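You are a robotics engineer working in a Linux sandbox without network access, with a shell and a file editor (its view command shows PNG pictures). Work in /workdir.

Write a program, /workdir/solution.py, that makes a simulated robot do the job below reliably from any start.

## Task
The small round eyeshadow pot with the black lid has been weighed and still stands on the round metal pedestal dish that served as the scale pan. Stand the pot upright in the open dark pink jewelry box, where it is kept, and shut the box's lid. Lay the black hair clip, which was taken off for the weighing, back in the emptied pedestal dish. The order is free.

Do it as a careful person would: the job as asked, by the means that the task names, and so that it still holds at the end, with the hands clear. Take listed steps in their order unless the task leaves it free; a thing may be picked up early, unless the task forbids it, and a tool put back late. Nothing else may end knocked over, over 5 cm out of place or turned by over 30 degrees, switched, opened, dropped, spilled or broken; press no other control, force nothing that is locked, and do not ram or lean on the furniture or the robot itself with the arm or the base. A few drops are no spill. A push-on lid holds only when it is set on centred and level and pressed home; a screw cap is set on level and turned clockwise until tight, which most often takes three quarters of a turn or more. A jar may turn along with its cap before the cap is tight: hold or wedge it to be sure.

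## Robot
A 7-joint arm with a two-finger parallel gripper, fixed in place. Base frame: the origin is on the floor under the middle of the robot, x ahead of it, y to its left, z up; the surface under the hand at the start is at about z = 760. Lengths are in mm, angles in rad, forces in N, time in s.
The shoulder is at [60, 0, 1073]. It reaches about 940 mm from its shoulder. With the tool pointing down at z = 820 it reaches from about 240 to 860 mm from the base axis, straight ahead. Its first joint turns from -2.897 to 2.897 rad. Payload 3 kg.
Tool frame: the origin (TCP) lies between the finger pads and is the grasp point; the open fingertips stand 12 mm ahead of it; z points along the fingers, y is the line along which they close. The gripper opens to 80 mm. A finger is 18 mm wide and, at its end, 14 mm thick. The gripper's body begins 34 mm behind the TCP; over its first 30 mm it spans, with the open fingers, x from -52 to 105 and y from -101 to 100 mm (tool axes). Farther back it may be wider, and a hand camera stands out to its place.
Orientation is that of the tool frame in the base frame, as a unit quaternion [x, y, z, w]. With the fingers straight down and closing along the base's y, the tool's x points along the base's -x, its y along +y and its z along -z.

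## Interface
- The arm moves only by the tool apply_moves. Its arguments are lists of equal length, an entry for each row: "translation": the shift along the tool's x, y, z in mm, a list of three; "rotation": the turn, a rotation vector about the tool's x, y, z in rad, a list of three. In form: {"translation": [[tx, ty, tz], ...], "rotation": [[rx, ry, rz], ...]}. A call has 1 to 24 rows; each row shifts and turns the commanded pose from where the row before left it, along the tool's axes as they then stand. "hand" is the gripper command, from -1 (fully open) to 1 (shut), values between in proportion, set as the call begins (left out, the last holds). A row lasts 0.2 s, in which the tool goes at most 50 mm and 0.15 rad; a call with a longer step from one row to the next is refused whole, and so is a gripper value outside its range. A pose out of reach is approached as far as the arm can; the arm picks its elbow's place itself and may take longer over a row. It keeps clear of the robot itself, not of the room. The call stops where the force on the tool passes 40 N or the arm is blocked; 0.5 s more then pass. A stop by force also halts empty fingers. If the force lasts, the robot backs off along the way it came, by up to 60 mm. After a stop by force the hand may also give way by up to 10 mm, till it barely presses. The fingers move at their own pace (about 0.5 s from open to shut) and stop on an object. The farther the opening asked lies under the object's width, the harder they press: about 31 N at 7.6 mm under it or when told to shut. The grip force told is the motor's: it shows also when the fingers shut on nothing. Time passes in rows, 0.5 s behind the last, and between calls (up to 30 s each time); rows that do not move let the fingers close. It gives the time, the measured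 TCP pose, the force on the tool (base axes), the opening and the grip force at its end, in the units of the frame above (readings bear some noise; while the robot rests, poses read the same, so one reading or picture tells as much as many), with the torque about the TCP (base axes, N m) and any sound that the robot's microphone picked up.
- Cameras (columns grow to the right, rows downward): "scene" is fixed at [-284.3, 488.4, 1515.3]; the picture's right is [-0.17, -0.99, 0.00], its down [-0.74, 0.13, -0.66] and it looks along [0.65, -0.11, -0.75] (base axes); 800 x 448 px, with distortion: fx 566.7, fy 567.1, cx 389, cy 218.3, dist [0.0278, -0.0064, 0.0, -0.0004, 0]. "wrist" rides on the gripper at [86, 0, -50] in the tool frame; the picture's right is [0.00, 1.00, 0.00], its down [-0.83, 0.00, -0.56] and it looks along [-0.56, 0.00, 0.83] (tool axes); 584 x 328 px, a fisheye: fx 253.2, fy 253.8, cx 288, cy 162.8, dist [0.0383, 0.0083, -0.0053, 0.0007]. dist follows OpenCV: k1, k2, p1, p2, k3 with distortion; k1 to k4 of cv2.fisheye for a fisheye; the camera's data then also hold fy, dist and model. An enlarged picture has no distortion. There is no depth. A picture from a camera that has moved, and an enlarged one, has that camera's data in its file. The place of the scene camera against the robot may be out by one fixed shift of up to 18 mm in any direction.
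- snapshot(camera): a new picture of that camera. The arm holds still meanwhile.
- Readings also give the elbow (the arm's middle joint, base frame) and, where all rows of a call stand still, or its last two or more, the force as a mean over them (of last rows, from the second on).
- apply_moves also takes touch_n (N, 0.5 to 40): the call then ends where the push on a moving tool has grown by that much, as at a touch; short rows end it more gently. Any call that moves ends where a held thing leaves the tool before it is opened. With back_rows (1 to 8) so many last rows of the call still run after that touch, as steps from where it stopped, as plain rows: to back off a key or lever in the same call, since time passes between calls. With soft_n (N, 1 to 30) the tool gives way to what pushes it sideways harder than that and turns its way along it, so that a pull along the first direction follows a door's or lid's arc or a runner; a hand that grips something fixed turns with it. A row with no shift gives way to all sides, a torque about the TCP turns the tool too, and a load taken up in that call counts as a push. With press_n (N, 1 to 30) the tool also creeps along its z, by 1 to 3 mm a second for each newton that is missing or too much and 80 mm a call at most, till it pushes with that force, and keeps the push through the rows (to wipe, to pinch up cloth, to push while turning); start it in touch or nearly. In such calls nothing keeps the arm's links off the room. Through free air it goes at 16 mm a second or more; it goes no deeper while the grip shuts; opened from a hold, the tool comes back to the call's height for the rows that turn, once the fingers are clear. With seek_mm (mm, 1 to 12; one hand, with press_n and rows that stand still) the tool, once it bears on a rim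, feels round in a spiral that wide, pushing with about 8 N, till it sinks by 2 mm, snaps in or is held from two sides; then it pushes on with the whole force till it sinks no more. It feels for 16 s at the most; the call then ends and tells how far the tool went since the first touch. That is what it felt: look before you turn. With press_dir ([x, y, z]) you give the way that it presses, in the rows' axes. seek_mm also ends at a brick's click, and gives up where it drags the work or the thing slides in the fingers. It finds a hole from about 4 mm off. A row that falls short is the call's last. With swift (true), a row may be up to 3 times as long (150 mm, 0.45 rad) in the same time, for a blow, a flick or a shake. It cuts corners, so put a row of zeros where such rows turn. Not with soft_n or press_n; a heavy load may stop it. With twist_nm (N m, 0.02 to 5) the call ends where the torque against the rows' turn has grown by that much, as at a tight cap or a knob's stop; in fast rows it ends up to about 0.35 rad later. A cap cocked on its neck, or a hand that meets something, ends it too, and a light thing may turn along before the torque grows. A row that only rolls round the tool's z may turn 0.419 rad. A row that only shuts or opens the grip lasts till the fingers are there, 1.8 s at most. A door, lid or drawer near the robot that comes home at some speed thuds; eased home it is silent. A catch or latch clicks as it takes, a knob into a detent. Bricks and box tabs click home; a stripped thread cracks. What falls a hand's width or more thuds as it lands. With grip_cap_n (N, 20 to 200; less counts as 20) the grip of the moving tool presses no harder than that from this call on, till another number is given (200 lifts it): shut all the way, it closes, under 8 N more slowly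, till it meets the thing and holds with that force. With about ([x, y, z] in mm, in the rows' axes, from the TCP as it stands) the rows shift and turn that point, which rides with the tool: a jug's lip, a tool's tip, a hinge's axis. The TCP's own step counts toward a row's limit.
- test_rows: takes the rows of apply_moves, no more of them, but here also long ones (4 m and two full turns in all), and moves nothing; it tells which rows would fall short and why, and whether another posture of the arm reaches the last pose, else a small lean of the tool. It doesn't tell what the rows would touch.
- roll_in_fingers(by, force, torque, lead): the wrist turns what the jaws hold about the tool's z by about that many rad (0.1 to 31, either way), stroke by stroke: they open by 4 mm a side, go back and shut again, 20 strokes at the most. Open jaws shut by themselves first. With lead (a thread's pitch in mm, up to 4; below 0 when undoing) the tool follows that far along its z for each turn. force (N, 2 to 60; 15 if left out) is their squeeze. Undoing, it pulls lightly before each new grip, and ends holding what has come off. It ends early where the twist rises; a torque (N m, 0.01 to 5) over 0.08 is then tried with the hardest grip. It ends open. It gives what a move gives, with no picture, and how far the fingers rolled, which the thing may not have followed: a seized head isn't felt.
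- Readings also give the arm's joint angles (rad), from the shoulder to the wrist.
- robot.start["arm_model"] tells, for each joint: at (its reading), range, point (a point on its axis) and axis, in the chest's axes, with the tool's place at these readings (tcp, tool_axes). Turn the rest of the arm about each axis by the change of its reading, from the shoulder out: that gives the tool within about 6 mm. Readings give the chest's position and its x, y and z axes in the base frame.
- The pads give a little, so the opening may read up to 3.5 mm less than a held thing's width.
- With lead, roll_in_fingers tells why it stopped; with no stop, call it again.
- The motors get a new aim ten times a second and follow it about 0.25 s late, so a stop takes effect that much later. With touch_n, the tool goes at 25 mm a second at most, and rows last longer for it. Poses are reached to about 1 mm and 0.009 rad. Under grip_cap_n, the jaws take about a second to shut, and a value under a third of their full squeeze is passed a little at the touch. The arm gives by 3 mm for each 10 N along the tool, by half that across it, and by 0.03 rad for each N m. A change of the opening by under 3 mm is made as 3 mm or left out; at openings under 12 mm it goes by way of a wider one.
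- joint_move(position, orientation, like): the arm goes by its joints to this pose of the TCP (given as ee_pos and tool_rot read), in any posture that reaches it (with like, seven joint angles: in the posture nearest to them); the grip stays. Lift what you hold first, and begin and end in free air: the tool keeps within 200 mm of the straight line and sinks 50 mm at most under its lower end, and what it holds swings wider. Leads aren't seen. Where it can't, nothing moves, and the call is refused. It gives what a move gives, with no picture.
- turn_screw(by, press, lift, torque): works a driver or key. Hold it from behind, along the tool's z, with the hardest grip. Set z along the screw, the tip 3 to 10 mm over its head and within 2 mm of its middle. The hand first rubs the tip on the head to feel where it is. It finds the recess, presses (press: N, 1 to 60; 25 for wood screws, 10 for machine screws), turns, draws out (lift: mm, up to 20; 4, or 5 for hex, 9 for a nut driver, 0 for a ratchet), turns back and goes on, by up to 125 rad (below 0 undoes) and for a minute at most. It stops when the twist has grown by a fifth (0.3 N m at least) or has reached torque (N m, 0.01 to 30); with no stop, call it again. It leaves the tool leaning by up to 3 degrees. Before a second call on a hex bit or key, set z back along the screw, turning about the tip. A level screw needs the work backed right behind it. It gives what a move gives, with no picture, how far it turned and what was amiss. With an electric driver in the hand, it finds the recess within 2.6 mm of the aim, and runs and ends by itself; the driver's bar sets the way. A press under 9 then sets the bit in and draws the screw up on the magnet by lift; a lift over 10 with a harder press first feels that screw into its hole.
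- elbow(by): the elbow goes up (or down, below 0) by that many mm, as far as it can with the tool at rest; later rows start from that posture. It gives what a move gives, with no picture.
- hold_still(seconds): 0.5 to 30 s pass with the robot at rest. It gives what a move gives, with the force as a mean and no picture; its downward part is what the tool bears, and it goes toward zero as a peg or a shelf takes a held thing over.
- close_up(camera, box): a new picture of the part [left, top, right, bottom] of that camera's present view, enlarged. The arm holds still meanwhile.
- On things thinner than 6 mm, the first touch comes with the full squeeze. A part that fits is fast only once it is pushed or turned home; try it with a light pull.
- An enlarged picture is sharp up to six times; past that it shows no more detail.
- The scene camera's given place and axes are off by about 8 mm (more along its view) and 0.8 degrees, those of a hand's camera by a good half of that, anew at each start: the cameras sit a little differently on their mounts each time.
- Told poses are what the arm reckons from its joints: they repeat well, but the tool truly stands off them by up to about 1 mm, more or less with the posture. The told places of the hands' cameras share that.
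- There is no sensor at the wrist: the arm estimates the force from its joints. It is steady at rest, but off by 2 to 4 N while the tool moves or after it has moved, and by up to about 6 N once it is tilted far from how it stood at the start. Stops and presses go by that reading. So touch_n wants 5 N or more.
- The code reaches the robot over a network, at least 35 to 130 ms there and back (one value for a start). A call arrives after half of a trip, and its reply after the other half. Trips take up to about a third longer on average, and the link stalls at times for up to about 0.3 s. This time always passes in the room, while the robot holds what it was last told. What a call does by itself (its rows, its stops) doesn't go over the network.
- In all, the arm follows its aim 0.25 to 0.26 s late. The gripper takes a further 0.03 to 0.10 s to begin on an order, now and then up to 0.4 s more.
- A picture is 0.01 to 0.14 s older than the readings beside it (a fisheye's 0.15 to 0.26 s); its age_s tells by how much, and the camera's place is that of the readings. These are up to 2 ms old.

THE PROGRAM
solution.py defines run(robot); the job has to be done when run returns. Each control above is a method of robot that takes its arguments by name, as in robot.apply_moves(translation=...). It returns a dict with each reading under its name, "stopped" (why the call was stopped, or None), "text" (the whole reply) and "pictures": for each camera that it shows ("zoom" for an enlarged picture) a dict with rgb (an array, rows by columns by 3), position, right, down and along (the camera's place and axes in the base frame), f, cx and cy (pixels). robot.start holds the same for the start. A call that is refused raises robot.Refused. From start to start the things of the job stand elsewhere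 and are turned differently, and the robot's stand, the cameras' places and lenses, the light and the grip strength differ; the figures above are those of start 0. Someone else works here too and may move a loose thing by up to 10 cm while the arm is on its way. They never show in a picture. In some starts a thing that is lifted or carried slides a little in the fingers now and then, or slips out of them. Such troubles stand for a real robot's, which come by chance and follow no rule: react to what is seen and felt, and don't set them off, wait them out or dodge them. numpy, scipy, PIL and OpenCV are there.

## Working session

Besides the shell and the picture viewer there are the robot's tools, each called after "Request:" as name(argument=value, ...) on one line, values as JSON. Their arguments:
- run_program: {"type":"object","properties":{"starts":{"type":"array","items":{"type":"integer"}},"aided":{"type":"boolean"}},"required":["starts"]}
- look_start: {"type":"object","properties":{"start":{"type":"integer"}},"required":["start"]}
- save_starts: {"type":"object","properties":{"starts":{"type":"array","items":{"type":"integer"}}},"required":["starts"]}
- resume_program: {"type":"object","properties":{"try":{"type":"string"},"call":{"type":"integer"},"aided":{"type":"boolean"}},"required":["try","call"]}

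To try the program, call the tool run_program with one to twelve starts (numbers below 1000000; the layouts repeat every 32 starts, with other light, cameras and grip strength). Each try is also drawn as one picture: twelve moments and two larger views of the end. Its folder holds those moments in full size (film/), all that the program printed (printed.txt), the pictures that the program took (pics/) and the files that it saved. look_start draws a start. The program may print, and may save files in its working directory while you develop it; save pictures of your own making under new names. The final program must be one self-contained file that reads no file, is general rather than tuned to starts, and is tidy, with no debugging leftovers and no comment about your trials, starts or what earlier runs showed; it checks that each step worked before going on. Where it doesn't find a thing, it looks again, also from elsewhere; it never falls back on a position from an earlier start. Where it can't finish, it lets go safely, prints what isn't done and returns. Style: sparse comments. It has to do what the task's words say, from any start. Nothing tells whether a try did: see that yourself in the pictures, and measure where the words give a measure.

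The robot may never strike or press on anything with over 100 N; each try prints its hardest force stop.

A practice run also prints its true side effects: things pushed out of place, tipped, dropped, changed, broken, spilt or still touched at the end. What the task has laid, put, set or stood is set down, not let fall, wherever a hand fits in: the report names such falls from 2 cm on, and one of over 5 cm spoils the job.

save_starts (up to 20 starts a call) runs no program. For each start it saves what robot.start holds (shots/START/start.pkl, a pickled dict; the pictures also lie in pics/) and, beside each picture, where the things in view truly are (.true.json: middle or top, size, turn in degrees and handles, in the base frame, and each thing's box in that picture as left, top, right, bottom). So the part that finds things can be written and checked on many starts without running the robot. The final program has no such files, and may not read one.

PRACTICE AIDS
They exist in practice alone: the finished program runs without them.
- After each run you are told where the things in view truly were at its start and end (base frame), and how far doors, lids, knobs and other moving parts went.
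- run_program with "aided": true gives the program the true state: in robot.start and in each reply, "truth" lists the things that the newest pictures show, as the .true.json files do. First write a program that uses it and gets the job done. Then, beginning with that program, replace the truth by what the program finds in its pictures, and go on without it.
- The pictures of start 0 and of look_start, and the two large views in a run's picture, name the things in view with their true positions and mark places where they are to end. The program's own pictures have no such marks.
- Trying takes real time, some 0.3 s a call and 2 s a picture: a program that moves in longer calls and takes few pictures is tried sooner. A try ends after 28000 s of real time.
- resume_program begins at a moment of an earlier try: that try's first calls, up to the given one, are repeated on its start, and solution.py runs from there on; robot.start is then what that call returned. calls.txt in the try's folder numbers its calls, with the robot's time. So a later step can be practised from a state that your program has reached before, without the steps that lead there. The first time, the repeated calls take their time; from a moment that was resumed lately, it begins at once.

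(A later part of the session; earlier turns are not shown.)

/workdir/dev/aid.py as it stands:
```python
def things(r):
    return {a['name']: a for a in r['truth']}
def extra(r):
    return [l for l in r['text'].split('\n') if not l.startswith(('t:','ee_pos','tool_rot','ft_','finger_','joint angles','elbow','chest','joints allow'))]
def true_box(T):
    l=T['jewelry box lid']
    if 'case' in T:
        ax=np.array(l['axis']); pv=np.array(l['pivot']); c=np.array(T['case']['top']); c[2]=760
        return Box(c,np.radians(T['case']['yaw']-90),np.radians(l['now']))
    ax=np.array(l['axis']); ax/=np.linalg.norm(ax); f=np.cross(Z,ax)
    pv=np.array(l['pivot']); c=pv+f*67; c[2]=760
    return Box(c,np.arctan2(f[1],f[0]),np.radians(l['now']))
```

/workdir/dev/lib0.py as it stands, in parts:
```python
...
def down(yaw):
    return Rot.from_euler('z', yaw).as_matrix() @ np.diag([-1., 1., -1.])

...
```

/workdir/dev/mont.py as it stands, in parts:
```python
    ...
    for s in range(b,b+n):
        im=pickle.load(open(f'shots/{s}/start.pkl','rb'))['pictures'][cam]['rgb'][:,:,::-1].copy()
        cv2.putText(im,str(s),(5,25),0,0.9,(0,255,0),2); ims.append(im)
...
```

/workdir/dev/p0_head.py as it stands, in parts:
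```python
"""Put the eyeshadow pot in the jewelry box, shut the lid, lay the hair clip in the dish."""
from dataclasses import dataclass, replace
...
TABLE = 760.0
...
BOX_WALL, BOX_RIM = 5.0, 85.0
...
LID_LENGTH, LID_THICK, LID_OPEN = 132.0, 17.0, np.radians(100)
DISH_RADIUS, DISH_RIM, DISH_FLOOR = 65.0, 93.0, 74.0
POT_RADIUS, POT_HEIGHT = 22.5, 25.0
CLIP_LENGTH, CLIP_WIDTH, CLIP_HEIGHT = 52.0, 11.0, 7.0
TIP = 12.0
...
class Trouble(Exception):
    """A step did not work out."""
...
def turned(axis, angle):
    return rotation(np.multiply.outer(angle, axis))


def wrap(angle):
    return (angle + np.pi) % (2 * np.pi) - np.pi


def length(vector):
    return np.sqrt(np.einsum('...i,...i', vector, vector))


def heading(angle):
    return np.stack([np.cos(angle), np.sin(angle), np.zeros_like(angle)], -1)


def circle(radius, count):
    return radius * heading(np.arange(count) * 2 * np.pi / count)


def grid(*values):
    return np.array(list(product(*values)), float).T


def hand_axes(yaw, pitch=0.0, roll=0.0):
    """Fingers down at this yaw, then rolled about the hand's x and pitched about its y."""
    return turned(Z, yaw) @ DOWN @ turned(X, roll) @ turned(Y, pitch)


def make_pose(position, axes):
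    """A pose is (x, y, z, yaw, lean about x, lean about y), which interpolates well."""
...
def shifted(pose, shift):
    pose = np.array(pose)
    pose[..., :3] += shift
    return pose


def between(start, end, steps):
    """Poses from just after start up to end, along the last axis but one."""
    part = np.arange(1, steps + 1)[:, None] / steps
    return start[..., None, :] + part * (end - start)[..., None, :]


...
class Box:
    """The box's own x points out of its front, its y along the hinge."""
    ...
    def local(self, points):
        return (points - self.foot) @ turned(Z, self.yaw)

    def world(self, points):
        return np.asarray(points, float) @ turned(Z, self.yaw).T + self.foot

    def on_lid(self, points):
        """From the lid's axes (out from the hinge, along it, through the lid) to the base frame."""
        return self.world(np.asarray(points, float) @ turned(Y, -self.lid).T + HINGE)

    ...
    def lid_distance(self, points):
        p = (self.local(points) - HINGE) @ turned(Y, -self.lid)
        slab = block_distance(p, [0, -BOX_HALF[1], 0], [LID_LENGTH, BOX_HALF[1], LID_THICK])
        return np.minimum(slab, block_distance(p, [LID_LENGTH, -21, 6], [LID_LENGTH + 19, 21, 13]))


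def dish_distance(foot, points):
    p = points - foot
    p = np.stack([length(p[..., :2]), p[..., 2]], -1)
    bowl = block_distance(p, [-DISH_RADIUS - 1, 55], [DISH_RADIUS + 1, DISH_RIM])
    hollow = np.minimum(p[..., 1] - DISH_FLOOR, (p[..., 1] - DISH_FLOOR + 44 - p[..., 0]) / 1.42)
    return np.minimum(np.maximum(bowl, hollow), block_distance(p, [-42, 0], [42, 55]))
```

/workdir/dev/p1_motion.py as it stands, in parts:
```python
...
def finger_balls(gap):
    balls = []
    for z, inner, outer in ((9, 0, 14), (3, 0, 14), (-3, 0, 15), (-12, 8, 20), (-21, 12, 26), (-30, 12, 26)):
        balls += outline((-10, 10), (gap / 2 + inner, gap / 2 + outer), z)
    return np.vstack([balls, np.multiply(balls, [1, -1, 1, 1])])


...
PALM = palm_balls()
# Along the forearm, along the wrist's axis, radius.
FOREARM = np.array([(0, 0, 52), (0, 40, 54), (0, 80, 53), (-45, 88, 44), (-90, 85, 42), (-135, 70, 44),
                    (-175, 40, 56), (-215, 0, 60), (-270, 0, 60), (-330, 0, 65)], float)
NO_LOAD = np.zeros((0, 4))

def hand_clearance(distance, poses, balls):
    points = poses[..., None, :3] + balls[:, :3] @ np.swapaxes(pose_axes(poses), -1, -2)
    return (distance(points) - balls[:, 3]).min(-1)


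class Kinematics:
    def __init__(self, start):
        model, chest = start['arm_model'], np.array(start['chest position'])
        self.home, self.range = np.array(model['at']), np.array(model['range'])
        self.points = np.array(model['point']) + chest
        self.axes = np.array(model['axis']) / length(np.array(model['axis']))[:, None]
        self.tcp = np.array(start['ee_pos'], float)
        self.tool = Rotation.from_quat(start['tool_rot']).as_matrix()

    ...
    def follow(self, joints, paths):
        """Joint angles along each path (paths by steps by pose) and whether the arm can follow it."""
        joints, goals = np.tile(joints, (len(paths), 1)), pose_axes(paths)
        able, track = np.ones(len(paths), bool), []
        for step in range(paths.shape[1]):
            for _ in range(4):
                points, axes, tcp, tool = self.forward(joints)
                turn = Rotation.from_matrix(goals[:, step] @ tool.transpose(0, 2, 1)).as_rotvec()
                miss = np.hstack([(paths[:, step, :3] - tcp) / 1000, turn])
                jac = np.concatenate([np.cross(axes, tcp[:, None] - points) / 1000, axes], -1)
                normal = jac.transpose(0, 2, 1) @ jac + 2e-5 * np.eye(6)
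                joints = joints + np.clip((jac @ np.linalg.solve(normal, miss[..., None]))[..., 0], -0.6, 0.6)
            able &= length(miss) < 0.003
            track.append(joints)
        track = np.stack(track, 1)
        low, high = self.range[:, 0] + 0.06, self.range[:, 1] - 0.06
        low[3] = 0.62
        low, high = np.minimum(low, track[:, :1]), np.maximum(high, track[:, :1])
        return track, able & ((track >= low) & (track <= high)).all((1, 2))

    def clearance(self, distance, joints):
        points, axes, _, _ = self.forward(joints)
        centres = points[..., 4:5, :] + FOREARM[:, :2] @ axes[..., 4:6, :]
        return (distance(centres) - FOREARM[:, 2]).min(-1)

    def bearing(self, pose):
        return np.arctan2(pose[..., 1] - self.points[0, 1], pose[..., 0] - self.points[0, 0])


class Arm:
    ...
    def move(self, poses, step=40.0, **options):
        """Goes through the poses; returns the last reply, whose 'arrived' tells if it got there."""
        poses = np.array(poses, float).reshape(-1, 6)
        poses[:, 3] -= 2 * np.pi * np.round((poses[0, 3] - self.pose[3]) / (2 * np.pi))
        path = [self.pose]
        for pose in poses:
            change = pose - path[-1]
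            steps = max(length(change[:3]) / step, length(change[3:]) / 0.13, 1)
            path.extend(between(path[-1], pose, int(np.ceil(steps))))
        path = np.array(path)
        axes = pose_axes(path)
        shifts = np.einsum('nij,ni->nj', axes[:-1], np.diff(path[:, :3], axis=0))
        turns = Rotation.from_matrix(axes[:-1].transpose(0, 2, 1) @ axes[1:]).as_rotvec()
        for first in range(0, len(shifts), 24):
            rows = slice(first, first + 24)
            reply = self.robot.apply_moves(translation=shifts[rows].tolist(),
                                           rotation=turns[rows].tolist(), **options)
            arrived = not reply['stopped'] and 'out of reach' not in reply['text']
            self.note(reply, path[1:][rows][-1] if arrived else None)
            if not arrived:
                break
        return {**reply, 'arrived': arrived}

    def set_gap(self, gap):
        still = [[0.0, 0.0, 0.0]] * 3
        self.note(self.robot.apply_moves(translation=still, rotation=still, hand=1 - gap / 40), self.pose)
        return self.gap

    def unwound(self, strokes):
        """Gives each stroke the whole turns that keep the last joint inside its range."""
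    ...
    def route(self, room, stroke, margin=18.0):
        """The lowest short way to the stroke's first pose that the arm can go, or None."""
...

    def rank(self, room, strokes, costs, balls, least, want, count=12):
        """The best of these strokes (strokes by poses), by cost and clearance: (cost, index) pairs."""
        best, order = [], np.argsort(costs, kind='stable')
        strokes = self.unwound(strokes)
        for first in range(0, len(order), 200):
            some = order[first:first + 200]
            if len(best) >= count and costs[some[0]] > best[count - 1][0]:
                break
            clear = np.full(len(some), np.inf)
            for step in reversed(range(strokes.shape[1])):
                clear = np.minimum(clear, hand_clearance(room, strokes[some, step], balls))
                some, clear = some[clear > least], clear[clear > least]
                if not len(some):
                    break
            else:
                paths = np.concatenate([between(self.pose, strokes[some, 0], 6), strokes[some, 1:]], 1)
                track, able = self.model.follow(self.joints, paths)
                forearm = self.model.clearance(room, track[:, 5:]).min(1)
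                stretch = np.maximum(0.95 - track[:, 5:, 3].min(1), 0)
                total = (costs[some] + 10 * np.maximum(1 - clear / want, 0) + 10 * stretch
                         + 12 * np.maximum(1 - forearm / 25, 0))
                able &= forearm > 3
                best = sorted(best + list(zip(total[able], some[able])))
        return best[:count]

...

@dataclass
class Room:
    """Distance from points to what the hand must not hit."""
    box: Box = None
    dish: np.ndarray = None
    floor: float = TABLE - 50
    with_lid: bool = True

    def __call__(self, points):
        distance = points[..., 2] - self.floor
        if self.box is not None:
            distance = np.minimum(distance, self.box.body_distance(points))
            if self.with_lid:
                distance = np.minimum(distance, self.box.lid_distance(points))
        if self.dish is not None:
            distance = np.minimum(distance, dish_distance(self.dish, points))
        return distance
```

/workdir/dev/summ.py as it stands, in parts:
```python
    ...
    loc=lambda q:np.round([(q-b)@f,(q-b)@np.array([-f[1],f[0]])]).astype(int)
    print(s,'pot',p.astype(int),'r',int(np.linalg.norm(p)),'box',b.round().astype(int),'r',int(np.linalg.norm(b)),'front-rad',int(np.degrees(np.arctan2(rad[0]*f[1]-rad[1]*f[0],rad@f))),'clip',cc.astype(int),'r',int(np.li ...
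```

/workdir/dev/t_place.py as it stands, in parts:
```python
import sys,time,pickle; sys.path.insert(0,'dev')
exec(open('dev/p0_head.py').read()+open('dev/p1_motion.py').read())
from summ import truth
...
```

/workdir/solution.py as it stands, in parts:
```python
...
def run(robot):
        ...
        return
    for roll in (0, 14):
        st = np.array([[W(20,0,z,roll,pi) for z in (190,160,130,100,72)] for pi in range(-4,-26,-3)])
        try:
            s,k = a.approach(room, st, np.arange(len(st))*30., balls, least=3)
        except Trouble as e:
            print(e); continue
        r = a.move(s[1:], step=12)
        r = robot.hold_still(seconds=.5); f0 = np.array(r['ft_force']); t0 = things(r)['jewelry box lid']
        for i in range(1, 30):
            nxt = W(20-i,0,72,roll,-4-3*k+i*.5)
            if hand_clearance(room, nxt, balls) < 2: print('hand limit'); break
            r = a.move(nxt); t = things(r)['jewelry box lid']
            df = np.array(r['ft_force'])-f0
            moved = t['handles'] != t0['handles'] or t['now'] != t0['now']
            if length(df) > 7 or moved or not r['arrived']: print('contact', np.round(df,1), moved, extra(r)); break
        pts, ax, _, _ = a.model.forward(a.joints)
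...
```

```bash
cd /workdir; python3 - <<'E'
s=open('dev/p1_motion.py').read()
old=s[s.index("                normal = jac.transpose"):s.index("    def clearance(self")]
new='''                change = least_change(jac, miss)
                last = np.clip(joints[:, 6] + change[:, 6], *self.range[6]) - joints[:, 6]
                at_end = np.abs(last - change[:, 6]) > 1e-9
                if at_end.any():
                    # With the last joint at its end, the elbow swings round instead.
                    rest = least_change(jac[:, :6], miss - jac[:, 6] * last[:, None])
                    change[at_end] = np.column_stack([rest, last])[at_end]
                joints = joints + change
            able &= length(miss) < 0.003
            track.append(joints)
        track = np.stack(track, 1)
        low, high = self.range[:, 0] + 0.06, self.range[:, 1] - 0.06
        low[[2, 3, 6]], high[[2, 6]] = (-1.1, 0.62, -np.inf), (1.1, np.inf)
        low, high = np.minimum(low, track[:, :1]), np.maximum(high, track[:, :1])
        return track, able & ((track >= low) & (track <= high)).all((1, 2))

'''
s=s.replace(old,new)
s=s.replace('''class Kinematics:''','''def least_change(jacobian, miss):
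    normal = jacobian.transpose(0, 2, 1) @ jacobian + 2e-5 * np.eye(6)
    return np.clip((jacobian @ np.linalg.solve(normal, miss[..., None]))[..., 0], -0.6, 0.6)


class Kinematics:''')
s=s.replace("[(0, 0, 52), (0, 40, 54), (0, 80, 53), (-45, 88, 44), (-90, 85, 42), (-135, 70, 44),","[(0, 0, 46), (0, 40, 47), (0, 80, 47), (-45, 88, 40), (-90, 85, 40), (-135, 70, 44),")
s=s.replace("""                stretch = np.maximum(0.95 - track[:, 5:, 3].min(1), 0)
                total = (costs[some] + 10 * np.maximum(1 - clear / want, 0) + 10 * stretch
""","""                stretch = np.maximum(0.95 - track[:, 5:, 3].min(1), 0)
                twist = np.maximum(np.abs(track[:, 5:, 2]).max(1) - 0.4, 0)
                total = (costs[some] + 10 * np.maximum(1 - clear / want, 0) + 10 * (stretch + twist)
""")
# one room per step of a stroke
old=s[s.index("    def rank(self"):s.index("@dataclass\nclass Room")]
new='''    def rank(self, task, count=12):
        """The task's best strokes by cost and clearance, as (cost, index) pairs."""
        best, order = [], np.argsort(task.costs, kind='stable')
        strokes = self.unwound(task.strokes)
        rooms = task.rooms * (strokes.shape[1] // len(task.rooms))
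        for first in range(0, len(order), 300):
            some = order[first:first + 300]
            if len(best) >= count and task.costs[some[0]] > best[count - 1][0]:
                break
            clear = np.full(len(some), np.inf)
            for step in reversed(range(len(rooms))):
                clear = np.minimum(clear, hand_clearance(rooms[step], strokes[some, step], task.balls))
                some, clear = some[clear > task.least], clear[clear > task.least]
                if not len(some):
                    break
            else:
                paths = np.concatenate([between(self.pose, strokes[some, 0], 6), strokes[some, 1:]], 1)
                track, able = self.model.follow(self.joints, paths)
                track = track[:, 5:]
                forearm = np.min([self.model.clearance(room, track[:, step])
                                  for step, room in enumerate(rooms)], 0)
                stretch = np.maximum(0.95 - track[..., 3].min(1), 0)
                twist = np.maximum(np.abs(track[..., 2]).max(1) - 0.4, 0)
                total = (task.costs[some] + 10 * np.maximum(1 - clear / task.want, 0)
                         + 10 * np.maximum(1 - forearm / 20, 0) + 10 * (stretch + twist))
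                able &= forearm > 3
                best = sorted(best + list(zip(total[able], some[able])))
        return best[:count]

    def approach(self, room, task):
        """Travels to the start of the task's best stroke and returns its index."""
        for _, index in self.rank(task):
            way = self.route(room, self.unwound(task.strokes[index][None])[0])
            if way is not None:
                reply = self.move(way, step=28.0 if len(self.load) else 40.0)
                if not reply['arrived']:
                    raise Trouble(f'the arm stopped on its way ({reply["stopped"] or "out of reach"})')
                return index
        raise Trouble('there is no clear way for the hand')


@dataclass
class Task:
    """Ways to do a step: strokes (ways by poses), their costs, and the clearance that they need."""
    strokes: np.ndarray
    costs: np.ndarray
    rooms: list
    balls: np.ndarray
    least: float
    want: float


'''
s=s.replace(old,new)
s=s.replace('''            steps = max(length(change[:3]) / step, length(change[3:]) / 0.13, 1)
            path.extend(between(path[-1], pose, int(np.ceil(steps))))
        path = np.array(path)''','''            steps = max(length(change[:3]) / step, length(change[3:]) / 0.13)
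            if steps > 1e-6 or len(poses) == 1:
                path.extend(between(path[-1], pose, int(steps) + 1))
        path = np.array(path + path[-1:] * (len(path) == 1))''')
s=s.replace('''def hand_clearance(''','''def hand_balls(gap):
    return np.vstack([PALM, finger_balls(gap)])


def hand_clearance(''')
s=s.replace("    with_lid: bool = True\n","").replace('''            if self.with_lid:
                distance = np.minimum(distance, self.box.lid_distance(points))''','''            distance = np.minimum(distance, self.box.lid_distance(points))''')
s=s.replace("floor: float = TABLE - 50","floor: float = TABLE")
open('dev/p1_motion.py','w').write(s)
s=open('dev/p0_head.py').read()
s=s.replace('''def dish_distance''','''@dataclass
class Pot:
    centre: np.ndarray
    up: np.ndarray


@dataclass
class Clip:
    centre: np.ndarray
    yaw: float


def dish_distance''')
open('dev/p0_head.py','w').write(s)
E
cat > dev/p3_task.py <<'E'
# ---------------------------------------------------------------- ways to do each step

POT_GAP, POT_GRIP, CLIP_GAP = 62.0, 11.0, 36.0
PITCHES = np.radians([0, -7, 7, -14, 14, -21, 21])


def from_above(poses, *heights):
    return np.stack([shifted(poses, height * Z) for height in heights], 1)


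def turn_cost(arm, poses):
    return np.abs(arm.unwound(poses[:, None])[:, 0, 3] - arm.pose[3])


def viewing(arm, room, target, height, yaw=None):
    """Hand poses this high over the table from which its camera sees the target."""
    turn, pitch, back, rise = grid(np.radians(np.arange(0, 360, 20)), np.radians([0, -15, 15]),
                                   (0, 60, 120), (0, 50, 110))
    place = target * (1, 1, 0) + (TABLE + height + rise)[:, None] * Z
    place -= back[:, None] * heading(turn)
    poses = make_pose(place, hand_axes(turn, pitch))
    costs = 2 * turn_cost(arm, poses) if yaw is None else 20 * np.abs(wrap(turn - yaw))
    costs = costs + 20 * np.abs(pitch) + back / 12 + rise / 10
    return Task(poses[:, None], costs, [room], np.vstack([hand_balls(arm.gap), arm.load]), 15, 30)


def pot_hold(axes):
    """Where an upright pot sits in the hand when it is taken with these hand axes."""
    inverse = np.swapaxes(axes, -1, -2)
    return Pot(inverse @ Z * (POT_GRIP - TIP - POT_HEIGHT / 2), inverse @ Z)


def pot_gripping(arm, room, pot, pitch_costs):
    yaw, which = grid(np.radians(np.arange(0, 360, 10)), range(len(PITCHES)))
    pitch = PITCHES[which.astype(int)]
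    poses = make_pose(pot.centre + (POT_HEIGHT / 2 + TIP - POT_GRIP) * Z, hand_axes(yaw, pitch))
    costs = pitch_costs[which.astype(int)] + turn_cost(arm, poses)
    return Task(from_above(poses, 75, 50, 25, 0), costs, [room], hand_balls(POT_GAP), 2.5, 8)


def pot_setting(room, held, pitches):
    """The hand is longer than the box, so it rolls until one end dips in and the pot's edge is down."""
    box = room.box
    flip, roll, pitch, out, along, drop = grid(
        (0, np.pi), np.radians([0, -10, 10, -14, 14, -18, 18]), pitches,
        (-28, -14, 0, 10, 20, 30), (30, 36, 42, 47), (0, 3, 6, 9, 12, 16, 22, 30))
    axes = hand_axes(box.yaw + flip, pitch, roll)
    tilt = np.arccos(np.clip((axes @ held.up)[:, 2], -1, 1))
    height = POT_RADIUS * np.sin(tilt) + POT_HEIGHT / 2 * np.cos(tilt) + drop
    side = np.where(roll * np.cos(flip) < 0, -1, 1)
    centre = box.world(np.stack([out, along * side, BOX_WALL + height], -1))
    poses = make_pose(centre - axes @ held.centre, axes)
    fall = height - POT_HEIGHT / 2
    costs = (fall + drop) / 2 + 2 * np.maximum(fall - 15, 0) + 100 * np.maximum(tilt - 0.37, 0)
    return Task(from_above(poses, 110, 70, 30, 0), costs, [room], hand_balls(55), 3, 6)


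def lid_pushing(arm, room):
    """Shut fingers go behind the lid's free edge and follow its arc."""
    box = room.box
    yaw, lean, along = grid(np.radians(np.arange(0, 360, 30)) + box.yaw, np.radians([0, 15, 30, 42]),
                            (0, -45, 45, -70, 70))
    outward = np.cross(heading(arm.model.bearing(box.foot)), Z)
    axes = turned(outward, lean) @ hand_axes(yaw)
    boxes = [replace(box, lid=angle) for angle in np.linspace(box.lid, max(box.lid - 1.0, 0.1), 6)]
    steps, fingers = [], finger_balls(0)
    for state in boxes:
        spots = np.column_stack([np.full(len(yaw), LID_LENGTH - 17), along, np.full(len(yaw), LID_THICK + 45)])
        poses = make_pose(state.on_lid(spots) - TIP * axes[..., 2], axes)
        normal = state.on_lid(Z) - state.on_lid(0 * Z)
        for _ in range(5):
            poses = shifted(poses, -hand_clearance(state.lid_distance, poses, fingers)[:, None] * normal)
        if not steps:
            behind = shifted(poses, 22 * normal)
            steps = [shifted(behind, 50 * Z), shifted(behind, 25 * Z), behind]
        steps.append(poses)
    steps.append(shifted(steps[-1], 40 * Z))
    rooms = [replace(room, box=state) for state in boxes[:1] * 3 + boxes + boxes[-1:]]
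    costs = 12 * lean + np.abs(along) / 25 + turn_cost(arm, steps[0])
    return Task(np.stack(steps, 1), costs, rooms, PALM, 6, 20)


def lid_pressing(arm, room):
    yaw, lean, along = grid(np.radians(np.arange(0, 360, 30)) + room.box.yaw, np.radians([0, 10, 20, 30]),
                            (0, -35, 35))
    outward = np.cross(heading(arm.model.bearing(room.box.foot)), Z)
    axes = turned(outward, lean) @ hand_axes(yaw)
    spots = np.column_stack([np.full(len(yaw), LID_LENGTH - 18), along, np.full(len(yaw), LID_THICK)])
    poses = make_pose(replace(room.box, lid=0.0).on_lid(spots), axes)
    poses = shifted(poses, -TIP * axes[..., 2] + 10 * np.sin(lean)[:, None] * Z)
    costs = 25 * lean + np.abs(along) / 15 + turn_cost(arm, poses)
    return Task(from_above(poses, 70, 25, 0), costs, [room], PALM, 5, 20)


def clip_gripping(arm, room, clip):
    """Across the clip; where there is no room for that, askew, so that it turns into the jaws."""
    flip, skew, pitch, along = grid((0, np.pi), np.radians([0, -10, 10, -20, 20, -30, 30, -40, 40]),
                                    np.radians([0, -12, 12, -24, 24]), (0, -7, 7))
    axes = hand_axes(clip.yaw + flip + skew, pitch)
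    tips = (clip.centre + along[:, None] * heading(clip.yaw)) * (1, 1, 0)
    tips[:, 2] = TABLE + 1.5 + 9 * np.sin(np.abs(pitch))
    poses = make_pose(tips - TIP * axes[..., 2], axes)
    costs = 15 * np.abs(skew) + 12 * np.abs(pitch) + np.abs(along) / 3 + turn_cost(arm, poses)
    return Task(from_above(poses, 105, 70, 35, 0), costs, [replace(room, floor=TABLE - 50)],
                hand_balls(CLIP_GAP), 4, 15)


def clip_laying(arm, room, held, grip_axes):
    yaw = np.radians(np.arange(0, 360, 15))
    axes = turned(Z, yaw) @ grip_axes
    poses = make_pose(room.dish + (DISH_FLOOR + CLIP_HEIGHT / 2) * Z - axes @ held, axes)
    return Task(from_above(poses, 75, 40, 0), turn_cost(arm, poses), [room], PALM, 5, 20)


# ---------------------------------------------------------------- the job

def pot_balls(pot):
    across = np.cross(pot.up, Y)
    ring = circle(POT_RADIUS - 2, 16) @ [across / length(across), Y, Z]
    return np.array([(*(pot.centre + point + side * (POT_HEIGHT / 2 - 2) * pot.up), 3)
                     for point in ring for side in (-1, 1)])


class Job:
    def __init__(self, robot):
        self.arm = Arm(robot)
        self.eyes = Eyes(robot, self.arm)
        self.room = Room()
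        self.pot = self.clip = None

    def look_at(self, target, height, yaw=None):
        self.arm.approach(self.room, viewing(self.arm, self.room, target, height, yaw))

    def line_up(self, plan, look):
        """Goes to the start of the best stroke and looks again; returns the corrected stroke."""
        for _ in range(4):
            task = plan()
            index = self.arm.approach(self.room, task)
            look()
            stroke = plan().strokes[index]
            change = stroke[-1] - task.strokes[index, -1]
            if length(change[:3]) < 8 and abs(wrap(change[3])) < 0.08:
                return stroke
        raise Trouble('the thing does not stay where it was seen')

    def lower(self, stroke, spare=0.0):
        """Follows the stroke down under a touch guard; returns how far above its end the hand stopped."""
        self.arm.move(stroke[0])
        self.arm.move([*stroke[1:-1], shifted(stroke[-1], 5 * Z)], step=10, touch_n=8)['arrived'] \
            and self.arm.move(shifted(stroke[-1], -spare * Z), step=1.5, touch_n=6)
        return self.arm.position[2] - stroke[-1, 2]

    def rise(self, height):
        goal = shifted(self.arm.pose, height * Z)
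        for _ in range(4):
            left = goal[2] - self.arm.pose[2]
            if left < 3:
                break
            self.arm.move([shifted(self.arm.pose, min(left, 4) * Z), shifted(self.arm.pose, left * Z)], step=15)

    def see_box(self):
        self.room.box = self.eyes.box(self.room.box)

    def see_dish(self):
        self.room.dish = self.eyes.dish(self.room.dish)

    def see_pot(self):
        self.pot = self.eyes.pot(self.pot)

    def see_clip(self):
        self.clip = self.eyes.clip(self.clip)

    def survey(self):
        self.room.box, self.room.dish = self.eyes.coarse()
        ahead = self.arm.model.bearing(self.room.dish)
        for turn in (-1.3, 0.2, 1.7):
            self.look_at(self.room.dish, 270, ahead + turn)
            self.see_dish()
        self.see_pot()
        self.look_at(self.room.box.foot, 290)
        self.see_box()

    def move_pot(self):
        arm = self.arm
        pitch_costs = np.full(len(PITCHES), 200.0)
        for i, pitch in enumerate(PITCHES):
            best = arm.rank(pot_setting(self.room, pot_hold(hand_axes(0.0, pitch)), [pitch]), count=1)
            pitch_costs[i] = best[0][0] if best else 200.0
            if pitch_costs.min() < 10:
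                break
        print('pitch costs', pitch_costs.round(1))
        arm.set_gap(POT_GAP)
        stroke = self.line_up(lambda: pot_gripping(arm, self.room, self.pot, pitch_costs), self.see_pot)
        print('short', self.lower(stroke))
        print('gap', arm.set_gap(0))
        held = Pot((self.pot.centre - arm.position) @ arm.axes, Z @ arm.axes)
        arm.load = pot_balls(held)
        self.rise(45)
        if arm.gap < 35:
            raise Trouble('the pot is not in the hand')
        pitch = np.arctan2(held.up[0], -held.up[2])
        stroke = self.line_up(lambda: pot_setting(self.room, held, pitch + np.radians([0, -6, 6])), self.see_box)
        print('set', self.room.box.local(stroke[-1, :3]).round(1), np.degrees(stroke[-1, 3:]).round(1), arm.joints)
        print('short', self.lower(stroke), arm.gap)
        self.eyes.note('before release')
        arm.set_gap(55)
        arm.load = NO_LOAD
        self.eyes.note('after release')
        self.rise(110)
        self.see_pot()

    def shut_lid(self):
        arm = self.arm
        arm.set_gap(0)
        self.look_at(self.room.box.foot, 290)
        self.see_box()
        for _ in range(4):
            if self.room.box.lid < 0.15:
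                break
            stroke = self.line_up(lambda: lid_pushing(arm, self.room), self.see_box)
            arm.move(stroke[:3], step=10, touch_n=8)
            print('push', arm.move(stroke[3:], step=8, touch_n=15)['stopped'])
            self.see_box()
        stroke = self.line_up(lambda: lid_pressing(arm, self.room), self.see_box)
        arm.move(stroke[:2])
        reply = arm.move(stroke[2], step=2.5, touch_n=6)
        for _ in range(12):
            print('press', arm.position[2] - stroke[2, 2], reply['ft_force'], 'click' in reply['text'])
            if 'click' in reply['text'] or reply['ft_force'][2] > 32:
                break
            reply = arm.move(shifted(arm.pose, -2.5 * Z))
        self.rise(60)
        self.see_box()

    def move_clip(self):
        arm = self.arm
        self.see_clip()
        arm.set_gap(CLIP_GAP)
        stroke = self.line_up(lambda: clip_gripping(arm, self.room, self.clip), self.see_clip)
        print('clip', np.degrees(wrap(stroke[-1, 3] - self.clip.yaw)).round(), np.degrees(stroke[-1, 4:]).round())
        print('short', self.lower(stroke))
        print('gap', arm.set_gap(0))
        held, axes = (self.clip.centre - arm.position) @ arm.axes, arm.axes
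        arm.load = np.array([(*(held + x * X), 7) for x in range(-24, 25, 8)], float)
        self.rise(40)
        if arm.gap < 4:
            raise Trouble('the clip is not in the hand')
        stroke = self.line_up(lambda: clip_laying(arm, self.room, held, axes), self.see_dish)
        print('short', self.lower(stroke), arm.gap)
        self.eyes.note('before release')
        arm.set_gap(26)
        arm.load = NO_LOAD
        self.rise(80)
        self.see_clip()


def run(robot):
    job = Job(robot)
    job.survey()
    for step in (job.move_pot, job.shut_lid, job.move_clip):
        for _ in range(3):
            try:
                step()
                break
            except Trouble as trouble:
                print('TROUBLE', trouble)
                job.arm.load = NO_LOAD
                job.rise(60)
                job.eyes.note('trouble')
                job.see_pot(); job.see_box(); job.see_dish()
E
cat > dev/p2_truth.py <<'E'
import pickle
class Spy:
    def __init__(s, robot):
        s._r = robot; s.start = robot.start; s.T = {}; s.n = 0; s.see(robot.start)
    def see(s, r):
        for t in r.get('truth', []):
            o = s.T.get(t['name'])
            if o and t['name'] in ('eyeshadow pot','hair clip','pedestal dish','jewelry box'):
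                d = length(np.subtract(t['centre'], o['centre']))
                far = length(np.subtract(t['centre'], r.get('ee_pos', [0,0,0])))
                if d > 5 and far > 35: print(f'  ** call {s.n} t={r.get("t")} {t["name"]} {o["centre"]} {o["yaw"]} -> {t["centre"]} {t["yaw"]} tilt {t["tilt"]} hand {r.get("ee_pos")}')
            s.T[t['name']] = t
        for l in r['text'].split('\n'):
            if l.startswith(('heard', 'stopped', 'out of')): print(f'  call {s.n}', l[:110])
    def __getattr__(s, k):
        def f(**a):
            r = getattr(s._r, k)(**a); s.n += 1; s.see(r); return r
        return f
class Eyes:
    def __init__(s, robot, arm): s.robot, s.arm, s.k = robot, arm, 0
    def shot(s, tag, target=None, half=None):
        r = s.robot.snapshot(camera='wrist'); pics = [r['pictures']['wrist']]
        if target is not None:
            c = pics[0]; P = (target - c['position']) @ np.array([c['right'], c['down'], c['along']]).T
            th = np.arctan2(length(P[:2]), P[2]); u = np.array([c['cx'], c['cy']]) + c['f']*th*P[:2]/length(P[:2])
            h = c['f']*np.arctan(half/length(P))*1.1
            b = [int(max(0,u[0]-h)), int(max(0,u[1]-h)), int(min(584,u[0]+h)), int(min(328,u[1]+h))]
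            if b[2]-b[0] > 20 and b[3]-b[1] > 20: pics.append(s.robot.close_up(camera='wrist', box=b)['pictures']['zoom'])
        pickle.dump(dict(tag=tag, pics=pics, T=dict(s.robot.T), pos=s.arm.position, axes=s.arm.axes, gap=s.arm.gap, load=s.arm.load), open(f'v{s.k:02d}_{tag}.pkl','wb')); s.k += 1
    def note(s, what):
        T = s.robot.T
        print('  ', what, [(n, T[n]['centre'], T[n]['tilt'], T[n]['foot_top_z']) for n in ('eyeshadow pot', 'eyeshadow pot lid', 'hair clip') if n in T])
    def coarse(s):
        T = s.robot.T
        return true_box(T), np.array([*T['eyeshadow pot']['centre'][:2], TABLE])
    def box(s, near):
        s.shot('box'); T = s.robot.T
        if 'jewelry box' in T:
            y = np.radians(T['jewelry box']['yaw'] - 90); c = np.array(T['jewelry box']['centre']) - 3*heading(y); c[2] = TABLE
            return Box(c, y, np.radians(T['jewelry box lid']['now']))
        return true_box(T)
    def dish(s, near):
        s.shot('dish', near + DISH_RIM*Z, 78); T = s.robot.T
        return np.array([*T.get('pedestal dish', T['clip stand'].get('x') or {'centre': T['clip stand']['top']})['centre'][:2], TABLE])
    def pot(s, near):
        t = s.robot.T['eyeshadow pot']; s.shot('pot', np.array(t['centre']), 78); t = s.robot.T['eyeshadow pot']
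        return Pot(np.array(t['centre']) + 2.5*Z, Z)
    def clip(s, near):
        t = s.robot.T['hair clip']; s.shot('clip', np.array(t['centre']), 50); t = s.robot.T['hair clip']
        return Clip(np.array([*t['centre'][:2], t['centre'][2]-.5]), np.radians(t['yaw']))
E
cat > dev/build_aided.sh <<'E'
cd /workdir; cat dev/p0_head.py dev/p1_motion.py dev/aid.py dev/p2_truth.py dev/p3_task.py > solution.py
sed -i 's/job = Job(robot)/job = Job(Spy(robot))/' solution.py
E
sh dev/build_aided.sh; python3 - <<'E'
import sys,pickle; sys.path.insert(0,'/workdir/dev')
exec(open('/workdir/solution.py').read())
b=Box(np.array([0,0,760.]),0.3)
for flip in (0,np.pi):
    print(flip, b.local(b.foot+hand_axes(b.yaw+flip,0.,.3)[:,2]), hand_axes(0.,.2).T@Z)
E
```

```text
0 [ 1.04741614e-18 -2.95520207e-01 -9.55336489e-01] [ 0.19866933  0.         -0.98006658]
3.141592653589793 [ 8.47461898e-17  2.95520207e-01 -9.55336489e-01] [ 0.19866933  0.         -0.98006658]
```

```bash
cd /workdir; sed -i 's/roll \* np.cos(flip) < 0, -1, 1/roll * np.cos(flip) > 0, -1, 1/' dev/p3_task.py; sh dev/build_aided.sh
```

```text
(no output)
```

Request:
run_program(starts=[9], aided=true)

```text
start 9: the program ran to its end; ended at 99 s after 71 calls; force stops 0; side effects: none; picture: runs/013_start9/film.png
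truly, at the start (base frame, mm): eyeshadow pot middle [573.0, 40.0, 844.0], turned -90.0 degrees; case top [448.0, 412.0, 765.0], turned -95.0 degrees; jewelry box lid middle [534.0, 405.0, 910.0], turned to 100.0 degrees (shut 0.0, open 100.0); hair clip middle [457.0, 201.0, 764.0], turned 114.0 degrees; clip stand top [573.0, 40.0, 834.0], turned -90.0 degrees; jewelry box middle [445.0, 412.0, 802.0], turned -95.0 degrees; black hair clip arm middle [457.0, 201.0, 766.0], turned to -0.0 degrees (shut 0.0, open 24.0)
truly, at the end (base frame, mm): jewelry box lid middle [448.0, 412.0, 854.0], turned to -0.0 degrees (shut 0.0, open 100.0); hair clip middle [573.0, 40.0, 838.0], turned 114.0 degrees; clip stand top [573.0, 40.0, 834.0], turned -90.0 degrees; black hair clip arm middle [573.0, 40.0, 840.0], turned to -0.0 degrees (shut 0.0, open 24.0); pedestal dish middle [573.0, 40.0, 807.0], turned -90.0 degrees; bangle middle [793.0, 170.0, 765.0], turned -90.0 degrees; mirror light knob middle [812.0, -121.0, 790.0], turned to 0.0 degrees (shut 0.0, open 120.0); paper tissue middle [767.0, -217.0, 762.0], its own corners [[709.0, -152.0, 762.0], [681.0, -241.0, 760.0], [824.0, -286.0, 760.0], [852.0, -190.0, 760.0]], 100% lying open; makeup mirror middle [878.0, -116.0, 929.0], turned -90.0 degrees; mirror head middle [878.0, -116.0, 1088.0], turned to -0.0 degrees (shut 0.0, open 180.0); swatch card middle [665.0, -310.0, 760.0], turned -84.0 degrees; jewelry box middle [445.0, 412.0, 802.0], turned -95.0 degrees
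truly, parts that move: jewelry box lid turns from 0 (shut) to 100 (open) degrees: 100 at the start, -0 to 100 on the way, -0 at the end; black hair clip arm turns from 0 (shut) to 24 (open) degrees: -0 at the start, -0 to -0 on the way, -0 at the end; mirror head turns from 0 (shut) to 180 (open) degrees: -0 at the start, -0 to -0 on the way, -0 at the end; mirror light knob turns from 0 (shut) to 120 (open) degrees: 0 at the start, 0 to 0 on the way, 0 at the end; gold hair clip arm turns from 0 (shut) to 24 (open) degrees: -0 at the start, -0 to -0 on the way, -0 at the end
pitch costs [  6.4 200.  200.  200.  200.  200.  200. ]
short 0.6000000000000227
gap 44.1
set [ 19.7 -38.   37. ] [-5.  17.9 -1.4] [0.826 0.271 0.058 2.258 0.452 0.387 0.559]
short 0.1006065920846595 44.1
   before release [('eyeshadow pot', [431.0, 457.0, 782.0], 18, [765.0, 800.0]), ('eyeshadow pot lid', [431.0, 454.0, 791.0], 18, [778.0, 804.0]), ('hair clip', [457.0, 201.0, 764.0], 0, [760.0, 767.0])]
   after release [('eyeshadow pot', [431.0, 460.0, 775.0], 0, [765.0, 786.0]), ('eyeshadow pot lid', [431.0, 460.0, 785.0], 0, [779.0, 790.0]), ('hair clip', [457.0, 201.0, 764.0], 0, [760.0, 767.0])]
push None
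  call 44 stopped in row 11: the force on the tool changed by as much as was asked; the commanded pose now lies on the r
press 4.7000000000000455 [-0.6, -0.7, 3.2] False
press 4.2999999999999545 [-1.0, -1.2, 6.4] False
press 3.5 [-2.0, -2.4, 10.9] False
  call 47 heard: click
press 0.6000000000000227 [-3.6, -3.1, 11.0] True
clip 0.0 [ 0. -0.]
short -0.20000000000004547
gap 10.0
  ** call 66 t=94.2 hair clip [573.0, 40.0, 843.0] 114.0 -> [980.0, 150.0, 764.0] -90.0 tilt 0 hand [573.1, 40.7, 852.9]
  ** call 67 t=95.5 hair clip [573.0, 40.0, 838.0] 114.0 -> [980.0, 150.0, 764.0] -90.0 tilt 0 hand [573.1, 40.9, 848.3]
short 0.8999999999999773 10.0
   before release [('eyeshadow pot', [431.0, 460.0, 775.0], 0, [765.0, 786.0]), ('eyeshadow pot lid', [431.0, 460.0, 785.0], 0, [779.0, 790.0]), ('hair clip', [980.0, 150.0, 764.0], 0, [760.0, 767.0])]
  ** call 68 t=96.9 hair clip [573.0, 40.0, 838.0] 114.0 -> [980.0, 150.0, 764.0] -90.0 tilt 0 hand [573.1, 40.8, 848.2]
  ** call 69 t=98.9 hair clip [980.0, 150.0, 764.0] -90.0 -> [573.0, 40.0, 838.0] 114.0 tilt 0 hand [573.1, 40.2, 928.1]
```

```bash
cd /workdir; python3 - <<'E'
s=open('dev/p2_truth.py').read()
s=s.replace("""            o = s.T.get(t['name'])
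""","""            o = s.T.get(t['name'])
            if t['name'] == 'hair clip':
                arm = [x for x in r['truth'] if x['name'] == 'black hair clip arm']
                ref = arm[0] if arm else o
                if ref is None or length(np.subtract(t['centre'], ref['centre'])) > (30 if arm else 110): continue
""")
open('dev/p2_truth.py','w').write(s)
E
sh dev/build_aided.sh; python3 -c "
import cv2; i=cv2.imread('runs/013_start9/film.png'); print(i.shape); cv2.imwrite('dev/g.png',cv2.resize(i,None,fx=.8,fy=.8,interpolation=cv2.INTER_AREA))"
```

```text
(1000, 1280, 3)
```

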